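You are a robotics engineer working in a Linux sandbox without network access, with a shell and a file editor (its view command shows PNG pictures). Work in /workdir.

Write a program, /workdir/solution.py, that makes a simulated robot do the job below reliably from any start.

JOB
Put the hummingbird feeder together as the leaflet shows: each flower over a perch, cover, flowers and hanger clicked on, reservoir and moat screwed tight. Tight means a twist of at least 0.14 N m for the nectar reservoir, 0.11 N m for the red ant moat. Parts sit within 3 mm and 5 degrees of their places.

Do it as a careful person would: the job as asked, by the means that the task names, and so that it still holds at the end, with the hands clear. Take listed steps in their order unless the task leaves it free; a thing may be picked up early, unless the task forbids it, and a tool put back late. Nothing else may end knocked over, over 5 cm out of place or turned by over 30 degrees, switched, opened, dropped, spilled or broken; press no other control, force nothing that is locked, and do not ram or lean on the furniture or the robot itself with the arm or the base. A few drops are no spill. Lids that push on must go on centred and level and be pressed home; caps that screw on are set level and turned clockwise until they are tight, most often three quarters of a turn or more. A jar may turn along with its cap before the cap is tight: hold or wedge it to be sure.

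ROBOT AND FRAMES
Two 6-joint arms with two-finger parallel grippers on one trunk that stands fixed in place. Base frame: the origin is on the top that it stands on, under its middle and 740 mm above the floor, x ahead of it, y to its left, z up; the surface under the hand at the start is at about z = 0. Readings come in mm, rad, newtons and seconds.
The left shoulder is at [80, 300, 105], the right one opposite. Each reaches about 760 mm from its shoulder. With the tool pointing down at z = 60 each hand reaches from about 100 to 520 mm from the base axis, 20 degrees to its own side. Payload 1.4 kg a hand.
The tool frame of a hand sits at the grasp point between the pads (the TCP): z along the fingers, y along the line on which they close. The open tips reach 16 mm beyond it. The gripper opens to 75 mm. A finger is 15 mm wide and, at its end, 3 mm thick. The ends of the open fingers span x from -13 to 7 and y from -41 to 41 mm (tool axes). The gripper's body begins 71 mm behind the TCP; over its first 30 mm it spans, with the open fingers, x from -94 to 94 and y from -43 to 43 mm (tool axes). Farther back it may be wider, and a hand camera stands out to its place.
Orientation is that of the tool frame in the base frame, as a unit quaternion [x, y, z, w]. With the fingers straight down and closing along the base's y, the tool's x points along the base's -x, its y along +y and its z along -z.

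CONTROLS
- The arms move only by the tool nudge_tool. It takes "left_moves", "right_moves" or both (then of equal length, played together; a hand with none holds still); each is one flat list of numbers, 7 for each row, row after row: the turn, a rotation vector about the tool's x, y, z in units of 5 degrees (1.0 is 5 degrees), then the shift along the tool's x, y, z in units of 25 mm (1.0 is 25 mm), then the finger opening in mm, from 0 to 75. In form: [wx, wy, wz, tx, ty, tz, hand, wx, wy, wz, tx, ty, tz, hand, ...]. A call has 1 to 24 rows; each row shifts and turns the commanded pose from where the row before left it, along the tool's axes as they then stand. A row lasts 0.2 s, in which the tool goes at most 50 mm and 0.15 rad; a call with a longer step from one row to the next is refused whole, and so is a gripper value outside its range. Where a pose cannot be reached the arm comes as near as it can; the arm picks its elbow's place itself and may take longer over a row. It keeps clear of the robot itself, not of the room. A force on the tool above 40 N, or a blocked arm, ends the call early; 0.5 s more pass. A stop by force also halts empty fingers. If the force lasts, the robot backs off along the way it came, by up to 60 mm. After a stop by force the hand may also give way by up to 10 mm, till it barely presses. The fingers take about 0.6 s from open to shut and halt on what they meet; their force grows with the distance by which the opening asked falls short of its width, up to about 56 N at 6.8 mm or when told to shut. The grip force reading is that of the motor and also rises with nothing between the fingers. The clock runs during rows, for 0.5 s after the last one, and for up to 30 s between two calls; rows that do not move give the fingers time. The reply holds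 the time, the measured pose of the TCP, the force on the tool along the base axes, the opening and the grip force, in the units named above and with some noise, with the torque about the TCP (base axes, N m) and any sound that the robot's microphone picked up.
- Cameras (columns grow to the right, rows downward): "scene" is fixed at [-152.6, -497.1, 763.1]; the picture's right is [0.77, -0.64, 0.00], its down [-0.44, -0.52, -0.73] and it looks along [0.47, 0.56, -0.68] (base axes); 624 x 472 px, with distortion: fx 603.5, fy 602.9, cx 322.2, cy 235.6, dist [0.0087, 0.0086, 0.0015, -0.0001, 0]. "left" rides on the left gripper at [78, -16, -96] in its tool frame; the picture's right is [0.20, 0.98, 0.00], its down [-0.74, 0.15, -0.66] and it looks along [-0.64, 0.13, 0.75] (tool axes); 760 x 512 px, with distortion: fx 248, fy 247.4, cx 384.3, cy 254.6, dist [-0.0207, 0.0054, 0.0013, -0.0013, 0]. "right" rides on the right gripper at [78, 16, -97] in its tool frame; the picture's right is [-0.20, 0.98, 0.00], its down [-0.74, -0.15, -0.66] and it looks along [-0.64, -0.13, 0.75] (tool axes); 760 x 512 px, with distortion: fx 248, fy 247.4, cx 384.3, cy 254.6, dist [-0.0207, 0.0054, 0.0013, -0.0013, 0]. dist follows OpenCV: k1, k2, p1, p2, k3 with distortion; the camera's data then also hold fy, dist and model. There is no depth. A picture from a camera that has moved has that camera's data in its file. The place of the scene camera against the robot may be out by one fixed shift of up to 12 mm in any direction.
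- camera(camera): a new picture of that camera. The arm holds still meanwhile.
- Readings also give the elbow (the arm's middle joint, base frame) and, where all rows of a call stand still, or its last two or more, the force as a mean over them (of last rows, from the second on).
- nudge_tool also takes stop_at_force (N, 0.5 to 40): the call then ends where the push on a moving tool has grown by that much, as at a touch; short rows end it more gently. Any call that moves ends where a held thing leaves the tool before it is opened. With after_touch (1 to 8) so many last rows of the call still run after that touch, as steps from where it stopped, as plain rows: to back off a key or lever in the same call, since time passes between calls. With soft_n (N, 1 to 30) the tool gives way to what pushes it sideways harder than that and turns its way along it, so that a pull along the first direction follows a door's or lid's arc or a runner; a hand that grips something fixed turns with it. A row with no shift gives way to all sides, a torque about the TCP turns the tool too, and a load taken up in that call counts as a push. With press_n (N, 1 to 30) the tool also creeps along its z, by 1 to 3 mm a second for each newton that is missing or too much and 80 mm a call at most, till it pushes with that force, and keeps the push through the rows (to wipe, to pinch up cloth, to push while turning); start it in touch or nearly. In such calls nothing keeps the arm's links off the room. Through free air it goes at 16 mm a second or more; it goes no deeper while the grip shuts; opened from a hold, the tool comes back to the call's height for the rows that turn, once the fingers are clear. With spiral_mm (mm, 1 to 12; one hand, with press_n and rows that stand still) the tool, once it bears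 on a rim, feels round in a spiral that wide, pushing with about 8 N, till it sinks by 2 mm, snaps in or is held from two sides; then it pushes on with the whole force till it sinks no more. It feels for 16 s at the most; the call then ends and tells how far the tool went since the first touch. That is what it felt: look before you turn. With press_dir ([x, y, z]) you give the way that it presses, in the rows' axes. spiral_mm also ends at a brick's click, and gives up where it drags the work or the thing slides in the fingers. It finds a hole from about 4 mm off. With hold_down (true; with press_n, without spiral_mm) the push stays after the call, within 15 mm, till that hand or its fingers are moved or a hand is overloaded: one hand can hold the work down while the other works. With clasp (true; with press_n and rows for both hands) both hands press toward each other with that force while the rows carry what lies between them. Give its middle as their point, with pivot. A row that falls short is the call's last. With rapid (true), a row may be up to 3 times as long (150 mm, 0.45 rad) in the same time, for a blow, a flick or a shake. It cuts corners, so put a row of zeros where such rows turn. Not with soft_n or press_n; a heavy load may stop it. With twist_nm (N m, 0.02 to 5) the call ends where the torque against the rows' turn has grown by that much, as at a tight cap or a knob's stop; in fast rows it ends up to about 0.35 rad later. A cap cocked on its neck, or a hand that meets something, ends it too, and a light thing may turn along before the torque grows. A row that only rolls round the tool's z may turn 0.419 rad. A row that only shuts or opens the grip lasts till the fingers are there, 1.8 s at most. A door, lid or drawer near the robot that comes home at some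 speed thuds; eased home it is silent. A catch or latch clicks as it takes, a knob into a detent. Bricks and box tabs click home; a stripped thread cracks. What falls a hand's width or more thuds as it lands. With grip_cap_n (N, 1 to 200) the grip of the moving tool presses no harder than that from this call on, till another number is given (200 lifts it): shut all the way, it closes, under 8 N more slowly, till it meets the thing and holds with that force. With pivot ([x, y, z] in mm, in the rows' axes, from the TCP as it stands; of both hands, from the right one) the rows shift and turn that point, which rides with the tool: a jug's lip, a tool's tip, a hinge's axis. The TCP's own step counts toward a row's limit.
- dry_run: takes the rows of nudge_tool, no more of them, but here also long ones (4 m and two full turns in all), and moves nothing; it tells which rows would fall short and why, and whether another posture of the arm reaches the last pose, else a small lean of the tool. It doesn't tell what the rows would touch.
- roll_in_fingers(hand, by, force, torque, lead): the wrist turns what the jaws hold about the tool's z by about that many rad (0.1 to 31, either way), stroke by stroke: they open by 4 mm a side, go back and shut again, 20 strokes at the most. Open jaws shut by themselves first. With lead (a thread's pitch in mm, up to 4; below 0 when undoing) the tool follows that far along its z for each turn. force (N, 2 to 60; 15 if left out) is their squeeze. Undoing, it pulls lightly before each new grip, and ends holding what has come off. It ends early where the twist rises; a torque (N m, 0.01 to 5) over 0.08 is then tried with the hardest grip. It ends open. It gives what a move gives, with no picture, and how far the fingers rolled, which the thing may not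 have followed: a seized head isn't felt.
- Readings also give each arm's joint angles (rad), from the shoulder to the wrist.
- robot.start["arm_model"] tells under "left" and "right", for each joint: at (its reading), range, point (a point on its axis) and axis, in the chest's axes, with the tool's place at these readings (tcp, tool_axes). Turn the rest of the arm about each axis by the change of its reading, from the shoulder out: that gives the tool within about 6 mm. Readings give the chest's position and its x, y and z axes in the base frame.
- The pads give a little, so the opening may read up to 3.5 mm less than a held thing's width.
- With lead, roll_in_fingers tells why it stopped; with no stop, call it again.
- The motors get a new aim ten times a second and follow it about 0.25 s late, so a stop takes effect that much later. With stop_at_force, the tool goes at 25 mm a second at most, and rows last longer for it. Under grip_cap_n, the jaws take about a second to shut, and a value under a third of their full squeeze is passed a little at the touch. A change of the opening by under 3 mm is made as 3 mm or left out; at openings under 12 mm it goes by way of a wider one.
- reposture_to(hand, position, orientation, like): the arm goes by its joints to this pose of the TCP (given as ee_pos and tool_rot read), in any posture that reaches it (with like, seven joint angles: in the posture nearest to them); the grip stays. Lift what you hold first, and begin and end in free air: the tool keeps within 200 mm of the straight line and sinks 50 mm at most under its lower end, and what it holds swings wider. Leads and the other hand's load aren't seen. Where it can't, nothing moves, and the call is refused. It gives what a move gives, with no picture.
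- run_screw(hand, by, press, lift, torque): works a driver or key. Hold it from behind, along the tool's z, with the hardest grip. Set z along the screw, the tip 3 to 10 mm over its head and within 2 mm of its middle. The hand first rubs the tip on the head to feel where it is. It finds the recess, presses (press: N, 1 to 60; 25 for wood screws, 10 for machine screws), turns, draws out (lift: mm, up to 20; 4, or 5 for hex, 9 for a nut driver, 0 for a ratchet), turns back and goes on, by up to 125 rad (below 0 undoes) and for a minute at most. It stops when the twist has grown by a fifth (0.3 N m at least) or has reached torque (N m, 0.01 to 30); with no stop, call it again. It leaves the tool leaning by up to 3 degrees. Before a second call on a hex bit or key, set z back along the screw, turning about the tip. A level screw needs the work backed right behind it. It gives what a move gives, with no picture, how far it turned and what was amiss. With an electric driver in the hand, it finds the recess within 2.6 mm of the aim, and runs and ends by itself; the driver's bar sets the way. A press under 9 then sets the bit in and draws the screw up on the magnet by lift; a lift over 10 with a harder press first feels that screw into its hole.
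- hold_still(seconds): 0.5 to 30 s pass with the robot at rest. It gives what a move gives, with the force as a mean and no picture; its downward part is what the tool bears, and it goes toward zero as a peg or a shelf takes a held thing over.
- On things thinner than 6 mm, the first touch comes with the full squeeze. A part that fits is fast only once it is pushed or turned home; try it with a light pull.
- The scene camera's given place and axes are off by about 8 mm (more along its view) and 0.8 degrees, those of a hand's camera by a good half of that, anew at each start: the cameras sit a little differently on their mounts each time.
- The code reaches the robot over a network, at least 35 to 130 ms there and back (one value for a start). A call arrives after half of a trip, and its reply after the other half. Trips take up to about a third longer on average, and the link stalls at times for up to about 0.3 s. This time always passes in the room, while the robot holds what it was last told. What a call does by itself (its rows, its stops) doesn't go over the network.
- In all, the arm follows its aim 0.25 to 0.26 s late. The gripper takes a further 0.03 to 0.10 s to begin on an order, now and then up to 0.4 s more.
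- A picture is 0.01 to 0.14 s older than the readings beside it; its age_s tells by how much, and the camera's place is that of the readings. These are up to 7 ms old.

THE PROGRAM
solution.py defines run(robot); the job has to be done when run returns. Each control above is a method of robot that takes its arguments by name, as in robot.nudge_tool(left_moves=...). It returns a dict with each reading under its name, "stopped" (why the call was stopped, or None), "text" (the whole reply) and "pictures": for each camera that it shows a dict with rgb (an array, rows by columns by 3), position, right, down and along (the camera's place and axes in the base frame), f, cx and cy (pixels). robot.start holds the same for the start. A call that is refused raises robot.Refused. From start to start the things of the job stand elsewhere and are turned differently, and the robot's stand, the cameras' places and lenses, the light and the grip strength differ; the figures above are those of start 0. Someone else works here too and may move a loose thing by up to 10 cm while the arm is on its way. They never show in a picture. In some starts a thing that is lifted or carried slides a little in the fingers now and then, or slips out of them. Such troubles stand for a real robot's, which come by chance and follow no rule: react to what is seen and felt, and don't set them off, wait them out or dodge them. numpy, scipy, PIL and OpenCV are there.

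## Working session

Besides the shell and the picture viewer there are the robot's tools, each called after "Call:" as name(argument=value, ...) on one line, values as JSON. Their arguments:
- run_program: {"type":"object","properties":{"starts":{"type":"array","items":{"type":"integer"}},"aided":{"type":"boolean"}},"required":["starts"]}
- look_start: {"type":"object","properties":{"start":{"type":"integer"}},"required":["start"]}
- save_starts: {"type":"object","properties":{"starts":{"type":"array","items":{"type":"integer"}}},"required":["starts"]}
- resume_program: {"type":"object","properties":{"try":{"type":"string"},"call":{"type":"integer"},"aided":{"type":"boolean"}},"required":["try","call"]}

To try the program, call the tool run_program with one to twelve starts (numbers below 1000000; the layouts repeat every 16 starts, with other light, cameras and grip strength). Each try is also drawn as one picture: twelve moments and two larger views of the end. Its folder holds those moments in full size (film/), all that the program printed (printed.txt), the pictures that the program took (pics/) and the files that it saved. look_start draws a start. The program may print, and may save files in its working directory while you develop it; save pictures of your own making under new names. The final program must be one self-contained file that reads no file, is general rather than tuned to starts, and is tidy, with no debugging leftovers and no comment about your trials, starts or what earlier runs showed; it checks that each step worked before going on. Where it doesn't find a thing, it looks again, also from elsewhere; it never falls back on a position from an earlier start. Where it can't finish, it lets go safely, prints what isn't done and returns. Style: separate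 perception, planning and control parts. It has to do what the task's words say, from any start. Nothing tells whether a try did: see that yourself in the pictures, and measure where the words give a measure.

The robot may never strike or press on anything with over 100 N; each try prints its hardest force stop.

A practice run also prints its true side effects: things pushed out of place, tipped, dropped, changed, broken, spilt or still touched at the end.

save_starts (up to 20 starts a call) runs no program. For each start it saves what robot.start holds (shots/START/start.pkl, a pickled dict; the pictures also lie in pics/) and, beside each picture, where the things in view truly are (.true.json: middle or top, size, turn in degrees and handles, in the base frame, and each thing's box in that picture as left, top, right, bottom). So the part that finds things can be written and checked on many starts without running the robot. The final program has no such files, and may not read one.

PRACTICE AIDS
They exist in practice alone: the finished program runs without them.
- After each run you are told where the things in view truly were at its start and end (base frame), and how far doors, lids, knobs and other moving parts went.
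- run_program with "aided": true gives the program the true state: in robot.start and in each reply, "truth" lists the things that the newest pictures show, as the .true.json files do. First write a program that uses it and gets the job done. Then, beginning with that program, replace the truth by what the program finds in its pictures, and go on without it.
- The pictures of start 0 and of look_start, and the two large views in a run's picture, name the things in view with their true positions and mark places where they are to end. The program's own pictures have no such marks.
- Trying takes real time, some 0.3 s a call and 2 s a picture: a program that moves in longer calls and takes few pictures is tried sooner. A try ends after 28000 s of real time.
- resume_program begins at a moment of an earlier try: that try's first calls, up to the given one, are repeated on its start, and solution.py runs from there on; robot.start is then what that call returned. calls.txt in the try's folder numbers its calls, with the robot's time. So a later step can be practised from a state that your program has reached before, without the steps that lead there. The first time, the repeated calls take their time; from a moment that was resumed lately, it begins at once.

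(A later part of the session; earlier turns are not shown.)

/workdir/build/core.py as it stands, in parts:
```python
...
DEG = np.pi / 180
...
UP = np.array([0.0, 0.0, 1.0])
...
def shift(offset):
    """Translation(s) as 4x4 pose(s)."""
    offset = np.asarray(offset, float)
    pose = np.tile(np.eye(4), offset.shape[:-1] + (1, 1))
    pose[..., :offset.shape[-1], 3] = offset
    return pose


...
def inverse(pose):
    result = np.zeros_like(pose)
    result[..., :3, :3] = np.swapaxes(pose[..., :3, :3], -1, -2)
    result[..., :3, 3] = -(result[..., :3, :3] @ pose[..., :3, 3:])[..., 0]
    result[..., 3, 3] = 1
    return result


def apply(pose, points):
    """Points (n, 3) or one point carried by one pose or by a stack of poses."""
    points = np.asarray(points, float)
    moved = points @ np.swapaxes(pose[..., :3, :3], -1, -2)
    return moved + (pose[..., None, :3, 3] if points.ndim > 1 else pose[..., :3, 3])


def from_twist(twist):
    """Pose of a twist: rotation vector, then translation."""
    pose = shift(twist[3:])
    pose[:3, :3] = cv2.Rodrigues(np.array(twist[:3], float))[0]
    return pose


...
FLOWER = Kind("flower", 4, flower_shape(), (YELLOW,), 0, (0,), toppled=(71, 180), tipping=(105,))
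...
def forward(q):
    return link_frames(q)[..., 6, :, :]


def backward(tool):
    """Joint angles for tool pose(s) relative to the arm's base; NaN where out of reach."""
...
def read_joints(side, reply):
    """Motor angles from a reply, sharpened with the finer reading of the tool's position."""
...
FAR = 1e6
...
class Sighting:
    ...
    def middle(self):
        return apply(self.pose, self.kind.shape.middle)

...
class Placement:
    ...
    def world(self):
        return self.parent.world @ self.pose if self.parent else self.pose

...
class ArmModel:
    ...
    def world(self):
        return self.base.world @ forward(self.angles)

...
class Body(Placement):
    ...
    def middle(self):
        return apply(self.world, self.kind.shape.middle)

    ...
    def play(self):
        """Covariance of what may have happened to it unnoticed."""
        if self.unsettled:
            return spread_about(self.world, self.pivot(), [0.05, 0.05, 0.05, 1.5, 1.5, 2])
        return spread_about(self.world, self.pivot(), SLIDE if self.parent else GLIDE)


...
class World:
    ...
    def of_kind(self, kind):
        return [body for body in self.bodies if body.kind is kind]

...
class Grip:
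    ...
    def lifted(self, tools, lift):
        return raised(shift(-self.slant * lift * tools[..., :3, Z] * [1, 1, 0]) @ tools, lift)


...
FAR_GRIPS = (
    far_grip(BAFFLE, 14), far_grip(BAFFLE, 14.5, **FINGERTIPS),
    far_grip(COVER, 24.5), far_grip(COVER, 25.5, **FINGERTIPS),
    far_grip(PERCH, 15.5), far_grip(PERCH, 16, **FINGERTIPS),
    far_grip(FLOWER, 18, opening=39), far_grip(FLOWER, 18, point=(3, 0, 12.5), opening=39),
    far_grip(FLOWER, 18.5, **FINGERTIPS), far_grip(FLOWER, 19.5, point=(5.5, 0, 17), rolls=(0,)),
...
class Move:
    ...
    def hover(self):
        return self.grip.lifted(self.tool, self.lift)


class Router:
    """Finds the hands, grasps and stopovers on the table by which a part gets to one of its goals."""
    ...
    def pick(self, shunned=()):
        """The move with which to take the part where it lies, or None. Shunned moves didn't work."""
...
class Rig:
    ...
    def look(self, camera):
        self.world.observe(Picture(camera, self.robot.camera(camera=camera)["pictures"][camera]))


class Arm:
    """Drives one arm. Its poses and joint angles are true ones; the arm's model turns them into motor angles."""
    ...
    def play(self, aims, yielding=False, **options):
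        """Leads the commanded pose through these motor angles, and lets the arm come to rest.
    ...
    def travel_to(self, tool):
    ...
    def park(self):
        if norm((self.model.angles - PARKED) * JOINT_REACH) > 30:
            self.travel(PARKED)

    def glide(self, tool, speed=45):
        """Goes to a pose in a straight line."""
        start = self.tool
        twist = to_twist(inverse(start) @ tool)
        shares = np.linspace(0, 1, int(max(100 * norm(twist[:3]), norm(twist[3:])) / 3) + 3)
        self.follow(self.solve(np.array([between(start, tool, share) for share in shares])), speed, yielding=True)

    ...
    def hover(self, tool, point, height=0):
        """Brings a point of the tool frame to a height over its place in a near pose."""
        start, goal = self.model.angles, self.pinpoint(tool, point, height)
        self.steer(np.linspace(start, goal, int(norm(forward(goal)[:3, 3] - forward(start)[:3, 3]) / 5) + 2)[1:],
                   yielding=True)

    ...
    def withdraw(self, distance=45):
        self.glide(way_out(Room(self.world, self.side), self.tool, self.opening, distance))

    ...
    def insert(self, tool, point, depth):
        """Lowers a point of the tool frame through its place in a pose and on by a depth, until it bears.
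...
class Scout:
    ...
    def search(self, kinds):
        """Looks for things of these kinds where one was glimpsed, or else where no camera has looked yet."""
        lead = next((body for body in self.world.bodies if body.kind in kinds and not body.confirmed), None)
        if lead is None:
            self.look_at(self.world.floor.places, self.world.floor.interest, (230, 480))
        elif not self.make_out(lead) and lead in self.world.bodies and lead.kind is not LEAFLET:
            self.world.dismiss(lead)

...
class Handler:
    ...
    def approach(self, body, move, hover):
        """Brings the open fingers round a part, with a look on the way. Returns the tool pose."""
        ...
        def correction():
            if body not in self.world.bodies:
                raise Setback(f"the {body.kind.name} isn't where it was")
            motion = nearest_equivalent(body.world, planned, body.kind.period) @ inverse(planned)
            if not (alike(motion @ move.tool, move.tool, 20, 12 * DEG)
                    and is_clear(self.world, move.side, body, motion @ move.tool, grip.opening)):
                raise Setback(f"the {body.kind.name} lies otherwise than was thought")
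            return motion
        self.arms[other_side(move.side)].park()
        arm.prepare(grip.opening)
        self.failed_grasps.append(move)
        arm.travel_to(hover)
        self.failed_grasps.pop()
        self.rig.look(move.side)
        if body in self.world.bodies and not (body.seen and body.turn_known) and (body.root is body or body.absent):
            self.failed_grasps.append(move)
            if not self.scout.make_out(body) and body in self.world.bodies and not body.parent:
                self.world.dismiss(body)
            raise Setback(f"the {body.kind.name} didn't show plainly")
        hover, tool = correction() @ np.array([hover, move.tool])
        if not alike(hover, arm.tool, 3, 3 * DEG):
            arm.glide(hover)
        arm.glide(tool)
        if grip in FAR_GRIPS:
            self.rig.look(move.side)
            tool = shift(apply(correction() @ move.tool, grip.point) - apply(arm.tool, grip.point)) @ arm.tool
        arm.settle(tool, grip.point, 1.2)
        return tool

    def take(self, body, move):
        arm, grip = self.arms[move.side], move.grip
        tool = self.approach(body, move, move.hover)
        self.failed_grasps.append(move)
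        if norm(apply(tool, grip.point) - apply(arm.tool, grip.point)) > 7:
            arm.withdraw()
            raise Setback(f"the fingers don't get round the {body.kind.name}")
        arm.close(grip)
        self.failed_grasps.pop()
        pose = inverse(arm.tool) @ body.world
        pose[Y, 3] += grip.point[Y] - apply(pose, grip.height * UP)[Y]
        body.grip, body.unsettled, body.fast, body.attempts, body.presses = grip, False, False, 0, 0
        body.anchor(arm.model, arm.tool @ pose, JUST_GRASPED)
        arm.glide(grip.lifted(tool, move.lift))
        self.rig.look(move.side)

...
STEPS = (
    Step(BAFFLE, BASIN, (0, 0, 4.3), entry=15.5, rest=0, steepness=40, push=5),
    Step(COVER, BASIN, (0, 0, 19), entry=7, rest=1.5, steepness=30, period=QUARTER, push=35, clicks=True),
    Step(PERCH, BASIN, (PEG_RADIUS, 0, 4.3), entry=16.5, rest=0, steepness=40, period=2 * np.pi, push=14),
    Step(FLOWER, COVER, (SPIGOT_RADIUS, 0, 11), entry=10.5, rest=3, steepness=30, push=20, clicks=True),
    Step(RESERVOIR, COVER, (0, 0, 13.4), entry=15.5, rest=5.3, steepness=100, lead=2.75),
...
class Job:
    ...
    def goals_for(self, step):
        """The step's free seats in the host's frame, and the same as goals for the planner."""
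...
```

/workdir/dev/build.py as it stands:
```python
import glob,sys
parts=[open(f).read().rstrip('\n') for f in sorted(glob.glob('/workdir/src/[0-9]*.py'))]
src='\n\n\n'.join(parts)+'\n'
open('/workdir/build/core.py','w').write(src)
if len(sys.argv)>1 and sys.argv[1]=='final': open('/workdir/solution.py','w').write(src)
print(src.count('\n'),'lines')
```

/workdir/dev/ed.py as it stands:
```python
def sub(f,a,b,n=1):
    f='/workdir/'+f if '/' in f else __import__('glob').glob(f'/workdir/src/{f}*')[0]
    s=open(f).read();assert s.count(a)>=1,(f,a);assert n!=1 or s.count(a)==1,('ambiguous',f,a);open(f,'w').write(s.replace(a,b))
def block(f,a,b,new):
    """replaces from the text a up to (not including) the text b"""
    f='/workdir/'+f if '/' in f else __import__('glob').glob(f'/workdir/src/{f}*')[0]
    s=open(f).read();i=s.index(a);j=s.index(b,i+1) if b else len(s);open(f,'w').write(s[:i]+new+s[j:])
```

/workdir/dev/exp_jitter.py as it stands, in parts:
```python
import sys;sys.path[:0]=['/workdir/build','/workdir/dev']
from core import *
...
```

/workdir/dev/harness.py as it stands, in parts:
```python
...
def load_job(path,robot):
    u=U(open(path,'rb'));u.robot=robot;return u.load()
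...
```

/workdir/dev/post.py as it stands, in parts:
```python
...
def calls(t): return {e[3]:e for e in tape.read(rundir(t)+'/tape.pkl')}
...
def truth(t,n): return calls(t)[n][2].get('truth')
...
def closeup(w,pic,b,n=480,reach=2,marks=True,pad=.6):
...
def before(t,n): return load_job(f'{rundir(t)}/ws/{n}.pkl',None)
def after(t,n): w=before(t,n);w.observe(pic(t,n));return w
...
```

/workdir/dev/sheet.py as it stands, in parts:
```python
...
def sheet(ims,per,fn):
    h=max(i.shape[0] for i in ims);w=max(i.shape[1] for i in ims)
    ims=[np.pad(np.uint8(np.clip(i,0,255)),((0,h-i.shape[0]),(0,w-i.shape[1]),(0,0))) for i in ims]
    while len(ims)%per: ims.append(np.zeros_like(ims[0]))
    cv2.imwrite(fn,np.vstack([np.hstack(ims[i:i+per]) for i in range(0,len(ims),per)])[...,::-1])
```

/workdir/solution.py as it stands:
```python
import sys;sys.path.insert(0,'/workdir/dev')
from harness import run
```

```bash
cd /workdir && cat > /tmp/q.py <<'E'
np.set_printoptions(precision=2)
t='073_start91'
job=load_job(sorted(glob.glob('/workdir/runs/072_start91/ck/342_*'))[-1],None)
C=calls(t)
aim=forward(job.arms['right'].aim)
for n in range(343,361):
    e=C[n]
    if e[0]!='nudge_tool': continue
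    rows=np.reshape(e[1]['right_moves'],(-1,7));A=[]
    for r in rows: aim=aim@from_twist(r[:6]*ROW_UNITS);A.append(backward(aim))
    m=read_joints('right',e[2]);A=np.array(A)/DEG
    print(n,[k for k,v in e[1].items() if k!='right_moves'],'aim',A[-1],'aim-m',(backward(aim)-m)/DEG,(aim-forward(m))[:3,3],'aimz %.1f'%aim[2,3],e[2]['clock'],'\n      sh',A[-6:-2,1],'el',A[-6:-2,2],'wr',A[-6:-2,3])
E
dev/pp < /tmp/q.py
```

```text
343 [] aim [ 26.19  40.53  67.22  43.16 -18.08  41.21] aim-m [ 0.07  0.45 -0.37 -0.15  0.81 -0.51] [ 2.64 -0.63 -2.75] aimz 77.1 710.2 
      sh [37.99 39.31 40.13 40.53] el [70.18 68.64 67.68 67.22] wr [44.45 43.03 42.34 43.16]
344 [] aim [  6.06  58.86  44.76  18.29 -11.42 -17.91] aim-m [ 0.05  0.47 -0.45  0.3   0.66 -0.61] [ 0.76 -1.73 -3.  ] aimz 79.8 713.9 
      sh [56.2  57.5  58.42 58.86] el [48.08 46.47 45.32 44.76] wr [19.64 18.14 17.41 18.29]
346 [] aim [  5.96  57.98  46.55  17.02 -10.21 -18.76] aim-m [ 0.05 -0.02  0.25 -0.28  0.66 -0.88] [ 0.62 -1.86 -0.82] aimz 80.4 715.7 
      sh [58.06 57.98] el [45.85 46.55] wr [17.02 17.02]
347 [] aim [  6.49  66.67  38.82  17.71 -10.   -17.43] aim-m [ 0.1   0.39 -0.6   0.62  0.58  0.04] [-0.27 -0.52 -2.1 ] aimz 35.3 717.7 
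      sh [61.57 63.29 65.1  66.67] el [43.83 42.26 40.47 38.82] wr [16.76 16.75 17.72 17.71]
349 [] aim [-2.73 46.54 43.17 43.44  4.52  8.87] aim-m [ 0.04 -0.3  -0.46 -0.57  0.51 -0.02] [ 2.77 -1.23  7.63] aimz 151.7 723.2 
      sh [49.56 48.   47.02 46.54] el [43.25 43.2  43.17 43.17] wr [41.13 43.27 44.32 43.44]
351 [] aim [  7.25  58.77  45.27  18.09  -6.   -12.62] aim-m [ 0.01  0.48 -0.32 -0.41 -0.39 -0.7 ] [ 1.81  1.02 -1.76] aimz 76.4 728.9 
      sh [55.97 57.42 58.33 58.77] el [44.81 45.05 45.19 45.27] wr [20.84 18.35 17.18 18.09]
353 [] aim [  7.65  66.71  37.15  16.85  -5.18 -14.25] aim-m [ 0.11  0.71 -1.14  1.25  0.32 -0.96] [-0.74 -0.41 -3.7 ] aimz 49.4 732.2 
      sh [61.64 63.35 65.16 66.71] el [42.42 40.77 38.87 37.15] wr [16.69 16.63 16.74 16.85]
355 [] aim [  7.76  64.03  43.02  13.31  -5.19 -14.25] aim-m [ 0.07  0.09 -1.18  0.01  0.31 -0.95] [ 3.76 -0.3   8.02] aimz 47.8 733.9 
      sh [65.04 64.03] el [40.22 43.02] wr [15.09 13.31]
356 [] aim [  7.59  64.9   42.03  12.19  -5.2  -14.24] aim-m [ 0.    0.21 -0.48 -0.41  0.28 -0.83] [ 2.66 -1.09  2.65] aimz 48.7 735.3 
      sh [64.81 64.9 ] el [42.35 42.03] wr [12.76 12.19]
357 [] aim [  7.82  63.61  43.5   11.69  -5.2  -14.24] aim-m [ 0.1  -0.27 -0.51 -0.29  0.42 -0.67] [ 2.75 -0.09  8.21] aimz 54.4 736.4 
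      sh [63.61] el [43.5] wr [11.69]
358 ['grip_cap_n'] aim [  7.82  63.61  43.5   11.69  -5.2  -14.24] aim-m [ 0.04 -0.26 -0.5  -0.28  0.29 -0.66] [ 2.71 -0.51  7.86] aimz 54.4 738.0 
      sh [63.61] el [43.5] wr [11.69]
359 [] aim [  7.47  55.82  51.13  12.52  -5.89 -13.63] aim-m [-0.02 -0.51  0.31 -0.48 -0.29 -0.05] [0.5  0.63 5.01] aimz 83.7 739.9 
      sh [60.36 58.68 57.07 55.82] el [46.91 48.55 50.04 51.13] wr [11.48 12.36 12.54 12.52]
```

```bash
cd /workdir && dev/pp <<'E'
t='073_start91'
ims=[]
for n in (345,348,352,354):
    w=before(t,n);p=pic(t,n);b=max(w.of_kind(FLOWER),key=lambda b:b.middle[0])
    print(n,b.middle,w.arms['right'].world[:3,3],inverse(w.arms['right'].world)[:3]@np.r_[apply(b.world,18*UP),1],[ (x['centre']) for x in truth(t,n) if x['centre'][0]>740])
    ims.append(closeup(w,p,b,400,marks=True,pad=1.6))
    w=after(t,n);b=max(w.of_kind(FLOWER),key=lambda b:b.middle[0])
    print('  ',b.middle,w.arms['right'].world[:3,3],inverse(w.arms['right'].world)[:3]@np.r_[apply(b.world,18*UP),1])
    ims.append(closeup(w,p,b,400,marks=True,pad=1.6) if b.middle[0]>700 else ims[-1]*0)
sheet(ims[::2]+ims[1::2],4,'/tmp/a.png')
E
```

```text
345 [ 751.9 -212.6   10.9] [ 731.1 -216.9   62.5] [23.4  3.  43.3] [[760.0, -203.0, 11.0]]
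   [ 751.9 -213.1   10.9] [ 729.2 -215.9   64.6] [25.   0.6 45.5]
348 [ 751.9 -213.1   10.9] [ 743.2 -215.4   18.9] [-4.5 -1.8  7.6] [[760.0, -203.0, 11.0]]
   [339.9  43.4  41.1] [ 743.3 -215.5   19.2] [  63.7  400.7 -256.8]
352 [ 754.3 -215.2   11. ] [ 727.6 -218.6   58.4] [15.8  1.2 46. ] [[760.0, -203.0, 11.0]]
   [ 753.6 -211.8   10.9] [ 728.4 -218.6   60.3] [17.1  5.3 46.4]
354 [ 753.6 -211.8   10.9] [ 752.4 -213.6   33.9] [11.4  4.6 10.4] [[760.0, -203.0, 11.0]]
   [ 756.8 -210.7   10.9] [ 752.8 -212.6   34.7] [10.7  3.8 13.1]
```

View /tmp/a.png

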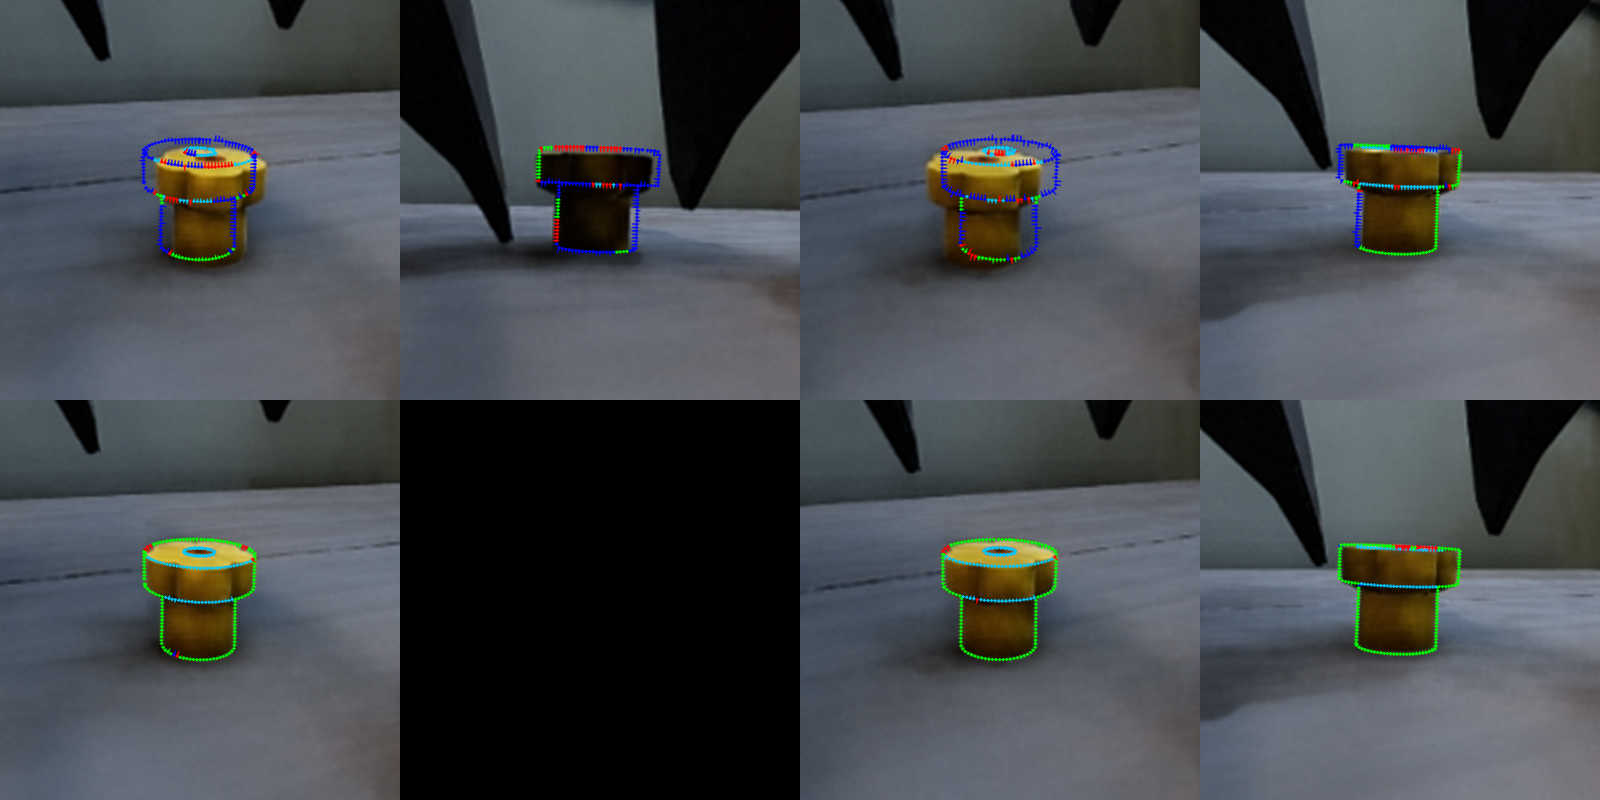

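```bash
cd /workdir && cat src/55_world.py
```

```text
# ======================================================================================
# Perception: the world as the cameras show it
# ======================================================================================

ON_TABLE = np.array([0.004, 0.004, 0, 0, 0, 0.15])
GLIDE = np.array([0, 0, 0.1, 4, 4, 0])
SLIDE = np.array([0.03, 0.08, 0.03, 3, 0.5, 3])


class Body(Placement):
    """A thing on the table, in a hand, or fitted on the basin."""

    def __init__(self, belief, kind):
        super().__init__(belief, np.eye(4), np.zeros((6, 6)))
        self.kind = kind
        self.confirmed = False       # a hand camera has matched its outline
        self.turn_known = kind is not COVER
        self.seen = False            # its outline matched in the newest picture
        self.absent = False          # its colour was not where it should have shown in the newest picture
        self.unsettled = False       # let go on the feeder and not yet measured there
        self.fast = False            # clicked on, pushed home or screwed tight
        self.grip = None             # with which it was last taken
        self.attempts = 0            # to put it on, since then
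        self.presses = 0             # how often it was pressed since then

    @property
    def middle(self):
        return apply(self.world, self.kind.shape.middle)

    @property
    def root(self):
        return self.parent.root if isinstance(self.parent, Body) and not self.unsettled else self

    def pivot(self, pose=None):
        """The frame about which it would slide: the tool's in a hand, else upright at its middle."""
        if isinstance(self.parent, ArmModel):
            return self.parent.world
        return shift(apply(self.world if pose is None else pose, self.kind.shape.middle))

    def anchor(self, parent, pose, deviations):
        """Puts it afresh at a pose in the world, riding on a parent from now on."""
        self.parent, self.pose = parent, rigid(inverse(parent.world) @ pose if parent else pose)
        self.belief.loosen(self.span, spread_about(pose, self.pivot(), deviations), keep=0)

    def constrain(self, pose, deviations):
        """Takes in that it has a certain pose on its parent, which may move the parent as well."""
        def measure():
            rows = np.zeros((6, len(self.belief.cov)))
            rows[:, self.span] = np.diag(1 / deviations)
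            return rows, to_twist(inverse(self.pose) @ pose) / deviations
        self.belief.fuse(measure)

    def play(self):
        """Covariance of what may have happened to it unnoticed."""
        if self.unsettled:
            return spread_about(self.world, self.pivot(), [0.05, 0.05, 0.05, 1.5, 1.5, 2])
        return spread_about(self.world, self.pivot(), SLIDE if self.parent else GLIDE)


class Floor:
    """The stretch of table that is known to have no wall on it, and where it is still worth searching."""

    def __init__(self, spheres):
        self.corners = np.zeros((0, 2))
        self.extend(spheres[:, :2], spheres[:, 3])
        places = lattice(np.arange(-60, 841, 40), np.arange(-1000, 1001, 40), [10])
        self.places = places[within_reach(places, 780)]
        self.interest = np.where(within_reach(self.places, 560), 1, 0.4)

    def extend(self, centres, radii):
        points = centres[:, None, :2] + np.multiply.outer(np.broadcast_to(radii, len(centres)), circle(8))
        hull = ConvexHull(np.r_[self.corners, points.reshape(-1, 2)])
        self.corners, self.sides = hull.points[hull.vertices], hull.equations

    def beyond(self, points):
        return (points[..., :2] @ self.sides[:, :2].T + self.sides[:, 2]).max(-1)

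    def searched(self, view):
        shown = view.unhidden(self.places[None], view.free_depths([]))[0]
        self.interest *= 1 - 0.85 * shown * ramp(-norm(self.places - view.eye), -560, -360)

    def suspect(self, place):
        self.interest += 5 * np.exp(-0.5 * (norm(self.places[:, :2] - place[:2]) / 80) ** 2)


class World:
    """Keeps track of the arms and of all things, picture by picture."""

    def __init__(self, start):
        self.belief, self.bodies, self.random = Belief(), [], np.random.default_rng(0)
        self.arms = {side: ArmModel(self.belief, side, start) for side in SIDES}
        self.floor = Floor(np.vstack([POLE_SPHERES[:2]] + [arm.spheres(fingers=True) for arm in self.arms.values()]))
        self.sizes = {kind: Size(self.belief, kind) for kind in (LEAFLET, *SMALL_THINGS)}
        self.feeder = None   # the basin, once it stands at the work spot
        self.decoys = []     # things that were sighted but didn't bear a close look
        self.fallen = set()  # the kinds of which one was lost or missed, and may have toppled
        self.hands = {side: Placement(self.belief, np.eye(4), np.zeros((6, 6)), arm) for side, arm in self.arms.items()}
        pictures = {name: Picture(name, start["pictures"][name]) for name in ("scene", *SIDES)}
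        self.cameras = {"scene": Placement(self.belief, pictures["scene"].stated_pose,
                                           variances([0.9 * DEG] * 3, [10, 10, 14]))}
        self.finger_fits = dict.fromkeys(SIDES, 0)
        for side, arm in self.arms.items():
            mount = inverse(nominal_base(side) @ forward(arm.motors)) @ pictures[side].stated_pose
            self.cameras[side] = Placement(self.belief, mount, variances([0.5 * DEG] * 3, [3, 3.5, 6]), arm)
        for name, picture in pictures.items():
            self.observe(picture)

    def of_kind(self, kind):
        return [body for body in self.bodies if body.kind is kind]

    def missing(self):
        return [kind for kind in (LEAFLET, *SMALL_THINGS)
                if sum(body.confirmed for body in self.of_kind(kind)) < kind.count]

    def carried_by(self, parent):
        """The things that ride on an arm or on a thing, directly or not."""
        riders = [body for body in self.bodies if body.parent is parent]
        return riders + [rider for body in riders for rider in self.carried_by(body)]

    def is_covered(self):
        """Whether the cover sits on the basin and hides what is in it."""
        return any(isinstance(cover.parent, Body) for cover in self.of_kind(COVER))

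    def forget(self, body):
        self.bodies.remove(body)
        if body.confirmed:
            self.floor.suspect(body.middle)
            self.fallen.add(body.kind)

    def dismiss(self, body):
        self.forget(body)
        self.decoys.append(body)

    def reconsider(self, kind):
        """Gives the dismissed sightings of a kind another chance."""
        for body in [body for body in self.decoys if body.kind is kind]:
            self.decoys.remove(body)
            self.floor.suspect(body.middle)

    def jolt_feeder(self):
        """Expects that the feeder may have slid under a hand."""
        self.belief.loosen(self.feeder.span, self.feeder.play() / 2)

    def uncertainty(self, body, other):
        """Deviation of a body's middle relative to another placement, in its worst direction."""
        rows = (adjoint(shift(-body.kind.shape.middle)) @ body.seen_from(other)[1])[3:]
        return np.sqrt(np.linalg.eigvalsh(rows @ self.belief.cov @ rows.T)[-1])

    def view(self, picture, evidence=None):
        """The view of a picture. Its solids are the bodies, then fingers, palms and base plates."""
        solids = [(body.kind.shape, body.world) for body in self.bodies]
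        solids += [(hand_shapes(side, round(max(arm.width, 1), 1))[piece], arm.world)
                   for piece in (0, 1) for side, arm in self.arms.items()]
        solids += [(PLATE, arm.base.world) for arm in self.arms.values()]
        spheres = [POLE_SPHERES] + [arm.spheres() for side, arm in self.arms.items() if side != picture.camera]
        if picture.camera in SIDES:
            spheres.append(self.arms[picture.camera].spheres()[:UPPER_SPHERES])
        view = View(picture, self.cameras[picture.camera].world, solids, np.vstack(spheres) + [0, 0, 0, 3], evidence)
        view.bodies, view.kinds = list(self.bodies), [body.kind for body in self.bodies] + [None] * 6
        return view

    def observe(self, picture):
        """Takes in a picture: corrects the arm and the things, and looks for what isn't where it was."""
        side, view = picture.camera, self.view(picture)
        if side in SIDES and self.finger_fits[side] < 4 and self.arms[side].width > 60:
            self.fit_fingers(view)
            view = self.view(picture, view.evidence)
        camera = self.cameras[side].jacobian()[:3]
        if side not in SIDES or np.trace(camera @ self.belief.cov @ camera.T) > (1.6 * DEG) ** 2:
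            self.register(view)
            view = self.view(picture, view.evidence)
        doubted = self.follow(view)
        if doubted or self.missing():
            self.discover(self.view(picture, view.evidence), doubted)
        if side in SIDES:
            self.floor.searched(view)
        for body in self.bodies:
            if body.seen and body.confirmed and not body.parent:
                self.floor.extend(apply(body.world, body.kind.shape.vertices), 0 if body.kind is LEAFLET else 35)

    # Measurements

    def apparent(self, thing, camera):
        """The pose in a camera's frame at which a thing's model looks as the thing does, and its jacobian."""
        pose, jacobian = thing.seen_from(camera)
        if isinstance(thing, Body):
            size, sight = self.sizes[thing.kind], apply(pose, thing.kind.shape.middle)
            jacobian[3:, size.span.start] = -sight @ pose[:3, :3]
            pose = shift(-size.excess * sight) @ pose
        return pose, jacobian

    def outline_measure(self, camera, members, fit):
        def measure():
            poses, jacobians = zip(*[self.apparent(member, camera) for member in members])
            twists = np.concatenate([to_twist(inverse(pose) @ fitted) for pose, fitted in zip(poses, fit.poses)])
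            return fit.rows @ np.vstack(jacobians), fit.rows @ twists + fit.offsets
        return measure

    def bearing_measure(self, view, body, sighting, looseness=1.0):
        """The direction in which a body's middle was sighted."""
        camera, middle = self.cameras[view.picture.camera], body.kind.shape.middle
        sighted = apply(view.from_world, sighting.middle)
        across = np.linalg.svd(sighted[None])[2][1:]
        noise = looseness * (1.5 + 0.06 * body.kind.shape.radius + norm(sighted) / view.picture.focal[0])

        def measure():
            pose, jacobian = body.seen_from(camera)
            rows = across @ pose[:3, :3] @ (adjoint(shift(-middle)) @ jacobian)[3:]
            return rows / noise, -across @ apply(pose, middle) / noise
        return measure

    def fuse(self, measures):
        if measures:
            self.belief.fuse(lambda: map(np.concatenate, zip(*[measure() for measure in measures])))

    def fit_fingers(self, view):
        """The fingers' outline tells how the camera sits on the hand."""
        side = view.picture.camera
        camera, hand, index = self.cameras[side], self.hands[side], len(view.bodies) + list(SIDES).index(side)
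        jacobian = hand.seen_from(camera)[1]
        solids = list(view.solids)
        for reach in (14, 8) if not self.finger_fits[side] else (4,):
            fit = fit_outlines(view, solids, view.kinds, [index], 9 * jacobian @ self.belief.cov @ jacobian.T, reach)
            solids[index], solids[index + 2] = (solids[index][0], fit.poses[0]), (solids[index + 2][0], fit.poses[0])
        if fit.support[0] > SUPPORTED:
            self.finger_fits[side] += 1
            self.fuse([self.outline_measure(camera, [hand], fit)])

    def register(self, view):
        """Finds the camera's place roughly, by pairing sightings with the things known so far."""
        loose = [body for body in view.bodies if not body.parent and not self.carried_by(body)]
        ignored = [view.bodies.index(body) for body in loose if body.kind is not LEAFLET]
        sightings = [sighting for sighting in distinct(find_things(view, {body.kind for body in loose} - {LEAFLET},
                                                                   ignored)) if sighting.score > 0.6][:16]
        if self.of_kind(LEAFLET):
            sightings = [found for found in [find_leaflet(view, ignored)] if found.score > 1.5] + sightings
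        options = [(number, body) for number, sighting in enumerate(sightings) for body in loose
                   if (body.kind is sighting.kind or {body.kind, sighting.kind} == {BASIN, COVER})
                   and norm(body.middle - sighting.middle) < 60 + 0.25 * norm(sighting.middle - view.eye)]
        if not options:
            return
        measures = [self.bearing_measure(view, body, sightings[number], 1.5) for number, body in options]
        rows, misfit = map(np.concatenate, zip(*[measure() for measure in measures]))
        cov = rows @ self.belief.cov @ rows.T + np.eye(len(rows))

        def cost(chosen):
            picked = (2 * np.array(chosen, int)[:, None] + [0, 1]).ravel()
            return surprise(cov[np.ix_(picked, picked)], misfit[picked]) - sum(
                7 if options[k][1].kind is sightings[options[k][0]].kind else 5 for k in chosen)
        beam = [()]
        for number in range(len(sightings)):
            beam += [chosen + (k,) for chosen in beam for k, (other, body) in enumerate(options)
                     if other == number and all(options[taken][1] is not body for taken in chosen)]
            beam = sorted(beam, key=cost)[:25]
        self.fuse([measures[k] for k in beam[0]])

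    # Following known things

    def size_in(self, view, thing):
        """A thing's radius in pixels."""
        return thing.kind.shape.radius * view.picture.focal[0] / norm(thing.middle - view.eye)

    def fit_group(self, view, root, members, motion=np.eye(4), play=1, reach=4):
        """Fits a thing and what sits on it, starting from their expected poses moved by a motion."""
        camera = self.cameras[view.picture.camera]
        jacobian = np.vstack([self.apparent(member, camera)[1] for member in members])
        prior = jacobian @ self.belief.cov @ jacobian.T
        turned_by = np.sqrt(np.trace(prior[3:6, 3:6])) * view.picture.focal[0] / norm(root.middle - view.eye)
        prior = 4 * prior + play * jacobian[:, root.span] @ root.play() @ jacobian[:, root.span].T
        solids = [(shape, view.from_world @ motion @ view.camera @ pose if body and body.root is root else pose)
                  for (shape, pose), body in zip(view.solids, view.bodies + [None] * 6)]
        reach = min(max(round(2 * turned_by), reach), np.clip(self.size_in(view, root) // 2, 4, 12))
        return fit_outlines(view, solids, view.kinds, [view.bodies.index(member) for member in members], prior, reach)

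    def refit_group(self, view, root, members):
        """Fits a thing near its expected pose. The farther it is taken to have moved, the better it has to fit."""
        fit = self.fit_group(view, root, members, play=not isinstance(root.parent, ArmModel))
        for reach in (4, 9) if isinstance(root.parent, ArmModel) else (9,):
            if fit.overall < 0.85:
                wider = self.fit_group(view, root, members, reach=reach)
                fit = wider if wider.overall > max(fit.overall + 0.08, CONVINCING) else fit
        return fit

    def search_group(self, view, root, members):
        """Looks farther round for a thing in a hand or for the feeder. Returns a motion and a fit."""
        held = isinstance(root.parent, ArmModel)
        free_depths = view.free_depths([index for index, body in enumerate(view.bodies) if body.root is root])
        spreads = [3 * SLIDE, 8 * SLIDE] if held else [np.array([0.1, 0.1, 0.2, 4, 4, 7])] if root.unsettled else [
            3 * GLIDE, 14 * GLIDE]
        for spread in spreads:
            motion = colour_search(view, [(member.kind, member.world) for member in members], root.pivot(), spread,
                                   free_depths, self.random)
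            fit = self.fit_group(view, root, members, motion)
            if fit.overall > CONVINCING:
                return motion, fit
        return None, None

    def follow(self, view):
        """Measures the things that should show. Returns those that don't seem to be in their places."""
        camera, near = self.cameras[view.picture.camera], view.picture.camera in SIDES
        groups, doubted = {}, []
        for index, body in enumerate(view.bodies):
            body.seen = False
            if body.kind is BAFFLE and self.is_covered():
                continue
            pixels, share = view.presence(index, body.kind)
            size = self.size_in(view, body)
            body.absent = pixels > max(60, 0.4 * size ** 2) and share < 0.3 and body.kind is not LEAFLET
            if near and size > 9 and pixels > max(80, 0.25 * size ** 2):
                groups.setdefault(body.root, []).append(body)
            elif body.absent and not body.parent:
                doubted.append(body)
        measures = {}
        for root, members in groups.items():
            fit = self.refit_group(view, root, members)
            if fit.overall < CONVINCING or any(member.absent for member in members):
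                if root.parent or self.carried_by(root):
                    motion, found = self.search_group(view, root, members)
                    if found and found.overall > fit.overall + 0.1:
                        fit = found
                        root.pose = root.pose @ inverse(root.world) @ motion @ root.world
                        self.belief.loosen(root.span, 4 * root.play())
                elif root.kind is not LEAFLET:
                    doubted.append(root)
                    continue
            for member, support in zip(members, fit.support):
                member.seen = support > SUPPORTED
                member.absent &= not member.seen
            if fit.rows.any():
                measures[root] = self.outline_measure(camera, members, fit)
        if measures:
            self.explain(measures, self.arms[view.picture.camera])
            self.fuse(list(measures.values()))
        for body in view.bodies:
            if body.seen and not body.confirmed:
                doubted.append(body)
            if body.seen and body.kind is COVER and not self.carried_by(body):
                self.index_cover(view, body)
        return doubted

    def explain(self, measures, arm):
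        """Loosens the things that must have moved, or the arm if it must have given way."""
        rows, misfit = map(np.concatenate, zip(*[measure() for measure in measures.values()]))
        cov = rows @ self.belief.cov @ rows.T + np.eye(len(rows))
        causes = [(root.span, root.play()) for root in measures] + [(arm.slop_span, variances(6 * arm.SLOP))]
        while causes:
            widened = [cov + rows[:, span] @ play @ rows[:, span].T for span, play in causes]
            best = np.argmin([surprise(option, misfit) for option in widened])
            if surprise(widened[best], misfit) + 3 > surprise(cov, misfit):
                break
            cov = widened[best]
            self.belief.loosen(*causes.pop(best))

    def index_cover(self, view, cover):
        """The cover's outline is round; its spigots tell how it is turned."""
        turn = cover_turn(self.view(view.picture, view.evidence), cover.world)
        if turn is not None and (not cover.turn_known or abs(turn) > 2.5 * DEG):
            cover.pose, cover.turn_known = cover.pose @ spin(turn), True
            self.belief.loosen(cover.span, variances([0, 0, 3 * DEG, 0, 0, 0]))
            fit = self.fit_group(self.view(view.picture, view.evidence), cover.root, [cover], play=0)
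            self.fuse([self.outline_measure(self.cameras[view.picture.camera], [cover], fit)])

    # Finding things anew

    def sight(self, view, kinds, ignored):
        """Sightings on the table, and of small parts that may have fallen onto the cover. The best come first."""
        sightings = find_things(view, kinds, ignored, self.fallen)
        for cover in self.of_kind(COVER) * self.is_covered():
            deck = apply(cover.world, COVER_DECK * UP)
            sightings += [sighting for sighting in find_things(view, kinds & self.fallen & {PERCH, FLOWER, HANGER},
                                                               ignored, self.fallen, deck[Z])
                          if norm((sighting.middle - deck)[:2]) < COVER.shape.high[X]]
        return sorted(sightings, key=lambda sighting: -sighting.score)

    def check_sighting(self, view, sighting, ignored):
        """Fits a sighted thing to the edges."""
        kept = [index for index in range(len(view.solids)) if index not in ignored]
        solids = [view.solids[index] for index in kept] + [(sighting.kind.shape, view.from_world @ sighting.pose)]
        camera = adjoint(inverse(solids[-1][1])) @ self.cameras[view.picture.camera].jacobian()
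        prior = camera @ self.belief.cov @ camera.T + spread_about(sighting.pose, shift(sighting.middle),
                                                                   GLIDE + 3 * ON_TABLE)
        return fit_outlines(view, solids, [view.kinds[index] for index in kept] + [sighting.kind], [len(kept)], prior,
                            np.clip(self.size_in(view, sighting) // 5, 3, 10))

    def nudge_sighting(self, view, sighting, ignored):
        """Shadows bias a sighting, so poses round it may fit the edges better."""
        for spread in np.tile([0.2, 1, 1], 4):
            if not 0.25 < sighting.fit.support[0] < 0.8:
                break
            fitted = view.camera @ sighting.fit.poses[0]
            turn, x, y = self.random.normal(size=3) * spread * [0.15, 4, 4]
            middle = apply(fitted, sighting.kind.shape.middle)[:2] + [x, y]
            pose = (shift(middle) @ spin(turn + heading(fitted @ inverse(sighting.pose))) @ shift(-sighting.middle[:2])
                    @ sighting.pose)
            fit = self.check_sighting(view, replace(sighting, pose=pose), ignored)
            if fit.support[0] > sighting.fit.support[0]:
                sighting.pose, sighting.fit = pose, fit

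    def discover(self, view, doubted):
        """Looks for missing and doubted things among the colours that nothing known accounts for."""
        camera, near = self.cameras[view.picture.camera], view.picture.camera in SIDES
        open_cases = [body for body in view.bodies if (body in doubted or not body.confirmed)
                      and body.kind is not LEAFLET and not self.carried_by(body)]
        ignored = [view.bodies.index(body) for body in open_cases]
        if not self.of_kind(LEAFLET):
            sighting = find_leaflet(view, ignored)
            if sighting.score > 1.8:
                self.bodies.append(Body(self.belief, LEAFLET))
                self.bodies[-1].anchor(None, sighting.pose, ON_TABLE + [0, 0, 0.06, 80, 80, 0])
                self.fuse([self.bearing_measure(view, self.bodies[-1], sighting, 0.5)])
                view = self.view(view.picture, view.evidence)
        for leaflet in self.of_kind(LEAFLET):
            leaflet.confirmed |= leaflet.seen
        settled = [body for body in view.bodies if body not in open_cases]
        kinds = {body.kind for body in doubted} | set(self.missing())
        kinds |= {BASIN, COVER} if kinds & {BASIN, COVER} else set()
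        sightings = [sighting for sighting in self.sight(view, kinds - {LEAFLET}, ignored) if sighting.score > 0.55
                     and not any(same_place(sighting, body) for body in settled if not body.parent and body.seen)][:32]
        large = [sighting for sighting in sightings if self.size_in(view, sighting) > (9 if near else 16)]
        for sighting in large:
            sighting.fit = self.check_sighting(view, sighting, ignored)
        for sighting in sorted(large, key=lambda sighting: -sighting.rating)[:3 * near]:
            self.nudge_sighting(view, sighting, ignored)
        for sighting in large:
            sighting.score = sighting.rating
        for sighting in distinct(sorted(sightings, key=lambda sighting: -sighting.score)):
            sure = (near and sighting.fit is not None and sighting.fit.support[0] > 0.72 and sighting.score > 0.7
                    and norm(sighting.middle - view.eye) < (480 if sighting.kind is HANGER else 700))
            decoy = any(body.kind is sighting.kind and norm(body.middle - sighting.middle) < 40 for body in self.decoys)
            if sighting.score < (0.8 if decoy else 0.66) or decoy and not sure:
                continue
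            body = self.identify(sighting, open_cases, doubted, sure)
            if body is None:
                continue
            if body in open_cases:
                open_cases.remove(body)
            if body.seen and norm(body.middle - sighting.middle) < 6 and not body.confirmed:
                body.confirmed = sure
            elif sure:
                body.anchor(None, sighting.pose, ON_TABLE + [0, 0, 0.3, 60, 60, 0])
                body.confirmed, body.seen, body.absent, body.turn_known = True, True, False, body.kind is not COVER
                self.fuse([self.outline_measure(camera, [body], sighting.fit)])
            elif body.absent or norm(body.middle - sighting.middle) > 8 + 2 * self.uncertainty(body, camera):
                body.anchor(None, sighting.pose, ON_TABLE + [0, 0, 0.2, 80, 80, 0])
                body.confirmed, body.absent, body.turn_known = False, False, body.kind is not COVER
                self.fuse([self.bearing_measure(view, body, sighting)])
        for body in open_cases:
            complete = body.kind not in self.missing()
            displaced = any(other.seen and not other.parent and same_place(body, other) for other in self.bodies
                            if other not in open_cases)
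            if body.absent or (not body.confirmed and (complete or displaced)):
                self.forget(body)

    def identify(self, sighting, open_cases, doubted, sure):
        """The known thing that a sighting most likely is, or a new one if one of its kind is missing."""
        def distance(body):
            return norm(body.middle - sighting.middle)
        rivals = sorted((body for body in open_cases if body.kind is sighting.kind), key=distance)
        for body in rivals:
            if distance(body) < (140 if body in doubted and body.confirmed and (sure or body.absent) else 35):
                return body
        if sighting.kind not in self.missing() or len(rivals) > sighting.kind.count + 1 and not sure:
            return None
        self.bodies.append(Body(self.belief, sighting.kind))
        self.bodies[-1].absent = True
        return self.bodies[-1]
```

```bash
cd /workdir && python3 - <<'E'
import sys;sys.path.insert(0,'/workdir/dev')
from ed import *
sub('80','''        self.failed_grasps.append(move)
        arm.travel_to(hover)
        self.failed_grasps.pop()
''','''        arm.travel_to(hover)
''')
sub('80','''            self.failed_grasps.append(move)
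            if not self.scout.make_out''','''            if not self.scout.make_out''')
sub('80','''        arm.glide(tool)
        if grip in FAR_GRIPS:
            self.rig.look(move.side)
            tool = shift(apply(correction() @ move.tool, grip.point) - apply(arm.tool, grip.point)) @ arm.tool
''','''        if grip in FAR_GRIPS:  # a stretched arm sticks and overshoots, so it comes down in steps
            arm.glide(grip.lifted(tool, 14))
            self.rig.look(move.side)
            tool = shift(apply(correction() @ move.tool, grip.point) - apply(arm.tool, grip.point)) @ arm.tool
            for lift in (8, 4, 1.5):
                if (arm.tool - tool)[Z, 3] > lift + 1.5:
                    arm.hover(grip.lifted(tool, lift), grip.point)
        else:
            arm.glide(tool)
''')
sub('80','''        tool = self.approach(body, move, move.hover)
        self.failed_grasps.append(move)
''','''        self.failed_grasps.append(move)  # until the fingers hold the part
        tool = self.approach(body, move, move.hover)
''')
E
python3 dev/build.py; cat > dev/exp_far.py <<'E'
# repeated approaches to the farthest flower; logs how the fingers come to rest
w=job.world;H=job.handler
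for k in range(limit.get('count',5)):
    b=max(w.of_kind(FLOWER),key=lambda b:b.middle[0])
    if b.middle[0]<700: job.scout.search([FLOWER]);continue
    move=Router(w,b,job.goals_for(STEPS[3])[1]).pick(H.failed_grasps);arm=job.arms[move.side]
    if not hasattr(arm,'spy'):
        arm.spy=1;play=Arm.play
        def spy(a,*x,**kw):
            play(a,*x,**kw);b=max(w.of_kind(FLOWER),key=lambda b:b.middle[0])
            log(f"        FAR {apply(inverse(a.tool),apply(b.world,18*UP))} z {a.tool[2,3]:.1f}")
        Arm.play=spy
    try:
        H.failed_grasps.append(move);tool=H.approach(b,move,move.hover);job.rig.look(move.side)
        log(f"RESULT {move.grip.point} {apply(inverse(arm.tool),apply(b.world,move.grip.height*UP)) } roll {np.arcsin(arm.tool[2,1])/DEG:.0f}")
    except Setback as e: log(f'RESULT {e}')
    arm.withdraw();arm.park()
E
echo '{"setbacks":3,"exp":"exp_far.py","count":6}' > dev/limit.json
```

```text
3161 lines
```

Call:
resume_program(try="072_start91", call=342, aided=true)

```text
start 91: the program ran to its end; ended at 859 s after 80 calls; force stops 0; side effects: none; picture: runs/074_start91/film.png
truly, at the start (base frame, mm): feeder basin middle [369.0, 10.0, 13.0], turned -28.0 degrees; white baffle ring middle [136.0, -48.0, 9.0], turned -1.0 degrees; green perch middle [292.0, -274.0, 10.0], turned -11.0 degrees; green perch middle [195.0, 101.0, 10.0], turned 140.0 degrees; green perch middle [651.0, -447.0, 10.0], turned -18.0 degrees; green perch middle [397.0, -372.0, 10.0], turned -35.0 degrees; feeder cover middle [310.0, 235.0, 15.0], turned -127.0 degrees; yellow flower port middle [238.0, -95.0, 11.0], turned 41.0 degrees; yellow flower port middle [400.0, -250.0, 11.0], turned -39.0 degrees; yellow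 flower port middle [760.0, -203.0, 11.0], turned -137.0 degrees; yellow flower port middle [558.0, -518.0, 11.0], turned -69.0 degrees; nectar reservoir middle [541.0, -329.0, 29.0], turned -169.0 degrees; red ant moat middle [731.0, -283.0, 20.0], turned 36.0 degrees; hanger middle [416.0, -154.0, 8.0], turned -40.0 degrees; drying block middle [608.0, -170.0, 13.0], turned -45.0 degrees; leaflet middle [631.0, 87.0, 133.0], turned -46.0 degrees
truly, at the end (base frame, mm): feeder basin middle [309.0, 14.0, 13.0], turned 1.0 degrees; green perch middle [379.0, -55.0, 14.0], turned -44.0 degrees; green perch middle [377.0, 84.0, 14.0], turned 46.0 degrees; feeder cover middle [309.0, 14.0, 34.0], turned 91.0 degrees; yellow flower port middle [343.0, 49.0, 42.0], turned -5.0 degrees; yellow flower port middle [344.0, -21.0, 41.0], turned 104.0 degrees; yellow flower port middle [760.0, -203.0, 11.0], turned -135.0 degrees; yellow flower port middle [274.0, 48.0, 41.0], turned 151.0 degrees; nectar reservoir middle [541.0, -329.0, 29.0], turned -169.0 degrees; red ant moat middle [731.0, -283.0, 20.0], turned 36.0 degrees; hanger middle [416.0, -154.0, 8.0], turned -40.0 degrees; drying block middle [608.0, -170.0, 13.0], turned -45.0 degrees; leaflet middle [631.0, 87.0, 133.0], turned -46.0 degrees

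calls 422 pics 18 clock 859 real 109 cpu 32
```

```bash
cd /workdir && grep -E "FAR|RESULT|pick|LOOK" runs/074_start91/log.txt | awk '{ $2=""; print }' | grep -v "FAR.* z [0-9][0-9][0-9]" | cut -c1-110 | head -90
```

```text
342  pick() -> [right tilt53 at[ 744. -215. 26.] c5.7 b[] gNone] 2.7s
343  FAR [-281.7 -177.1 13.2] z 65.5
344  FAR [22.6 3.5 43.1] z 61.8
345  LOOK right 0.4s lea moa12 flo13
346  FAR [ 4.4 0.3 41.8] z 47.3
347  FAR [19.6 5.4 27. ] z 50.2
348  LOOK right 0.3s lea moa13 flo13
349  FAR [-5.5 -1.7 15.6] z 22.7
350  FAR [13.7 3.9 13. ] z 37.0
351  FAR [-4.4 -1.7 10.8] z 20.6
352  FAR [ 7.5 0.8 10.5] z 30.1
353  FAR [-2. -0. 12.6] z 23.8
354  LOOK right 0.6s lea moa14 flo13
354  RESULT (1.5, 0, 11) [-2.7 -3.1 14.9] roll -12
355  FAR [19.7 3.1 49.7] z 63.4
356  pick() -> [right tilt59 at[ 746. -212. 25.] c7.1 b[] gNone] 1.1s
357  FAR [14.5 -0.9 41.8] z 51.4
358  LOOK right 0.3s lea moa13 flo12
359  FAR [18.4 -6.6 43.6] z 57.0
360  FAR [12. -6.4 25.3] z 42.3
361  LOOK right 0.2s moa13 flo14
362  FAR [ 3. 0.9 19.7] z 29.9
363  FAR [ 2.6 -0.3 12. ] z 26.1
364  FAR [ 1.4 0.5 11. ] z 24.3
365  LOOK right 0.7s moa14 flo15
365  RESULT (1.5, 0, 11) [ 0.7 -0.2 13.4] roll 23
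366  FAR [ 24.3 -16.2 48.4] z 67.1
367  pick() -> [right tilt53 at[ 747. -218. 28.] c7.6 b[] gNone] 2.1s
368  FAR [10.9 1.3 47.8] z 55.9
369  LOOK right 0.4s moa13 flo14
370  FAR [17.2 2.7 45.5] z 59.2
371  FAR [15.3 3.4 26.7] z 46.3
372  LOOK right 0.2s lea moa13 flo14
373  FAR [ 2.5 -0.4 21.6] z 32.7
374  FAR [ 3.6 0.2 14.3] z 29.2
375  FAR [ 5. 0.8 11.5] z 28.7
376  FAR [ 1.5 -0.2 11.7] z 26.0
377  FAR [ 3.4 0.4 13.2] z 28.4
378  LOOK right 0.3s lea moa13 flo14
378  RESULT (3, 0, 12.5) [ 2.1 -0.4 13.4] roll -11
379  FAR [27.2 7.1 50.2] z 70.0
380  pick() -> [right tilt59 at[ 745. -213. 25.] c8.5 b[] gNone] 1.0s
381  FAR [18.1 -5.1 43.3] z 56.4
382  LOOK right 0.3s lea moa13 flo13
383  FAR [19.4 -9. 43.4] z 58.2
384  FAR [11.1 -5.3 24.7] z 40.9
385  LOOK right 0.2s moa13 flo13
386  FAR [ 2.2 0.8 19.7] z 29.3
387  FAR [ 6.9 -5.4 12. ] z 31.2
388  FAR [ 0.3 1. 10.8] z 23.1
389  FAR [-0.6 0.4 11. ] z 22.9
390  FAR [ 0.7 1.6 11.1] z 23.5
391  FAR [ 0.6 0.3 11.5] z 24.0
392  LOOK right 0.5s moa13 flo-?14
392  RESULT (1.5, 0, 11) [-2.8 1.7 14.6] roll 23
393  FAR [ 35.9 -16.8 38.2] z 71.4
394  pick() -> [right tilt59 at[ 749. -215. 25.] c10.1 b[] gNone] 1.0s
395  FAR [ 10.6 -12. 48.3] z 55.8
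396  LOOK right 0.4s lea moa13 flo12 dry11
397  FAR [18.6 -9.4 42.8] z 57.6
398  FAR [11.6 -5.4 26.1] z 42.3
399  LOOK right 0.2s moa13 flo12
400  FAR [ 0.2 0.1 18.6] z 27.8
401  FAR [ 5.4 -0.9 13.2] z 29.1
402  FAR [ 1.1 -1.3 11.7] z 25.2
403  FAR [ 3.5 -0.9 10.3] z 26.3
404  FAR [-0.1 0.9 10.9] z 23.2
405  FAR [ 5.3 -1.9 12. ] z 28.9
406  LOOK right 0.2s moa13 flo12
406  RESULT (1.5, 0, 11) [ 4.3 -1.9 12.7] roll 23
407  FAR [12. -5.1 53.7] z 56.7
408  pick() -> [right tilt53 at[ 746. -215. 26.] c8.9 b[] gNone] 2.5s
409  FAR [ 9.6 -8.6 44.7] z 51.4
410  LOOK right 0.3s lea moa13 flo12 dry10
411  FAR [20.5 6.7 44.2] z 61.4
412  FAR [ 3.7 -1.1 24.4] z 35.3
413  LOOK right 0.3s lea moa13 flo12 dry11
414  FAR [ 7. 3.1 15.6] z 33.2
415  FAR [-2.5 -1.8 10.5] z 22.1
416  FAR [13.3 4.7 15.4] z 38.3
417  FAR [-4.9 -3.5 8. ] z 18.5
418  FAR [ 4.6 1.8 12.7] z 29.4
419  FAR [-5.1 -3.4 8.7] z 18.7
420  LOOK right 0.4s lea moa11
420  RESULT (1.5, 0, 11) [-4.8 -3.5 8.7] roll -11
421  FAR [ 97.3 404.6 -222.2] z 63.4
```

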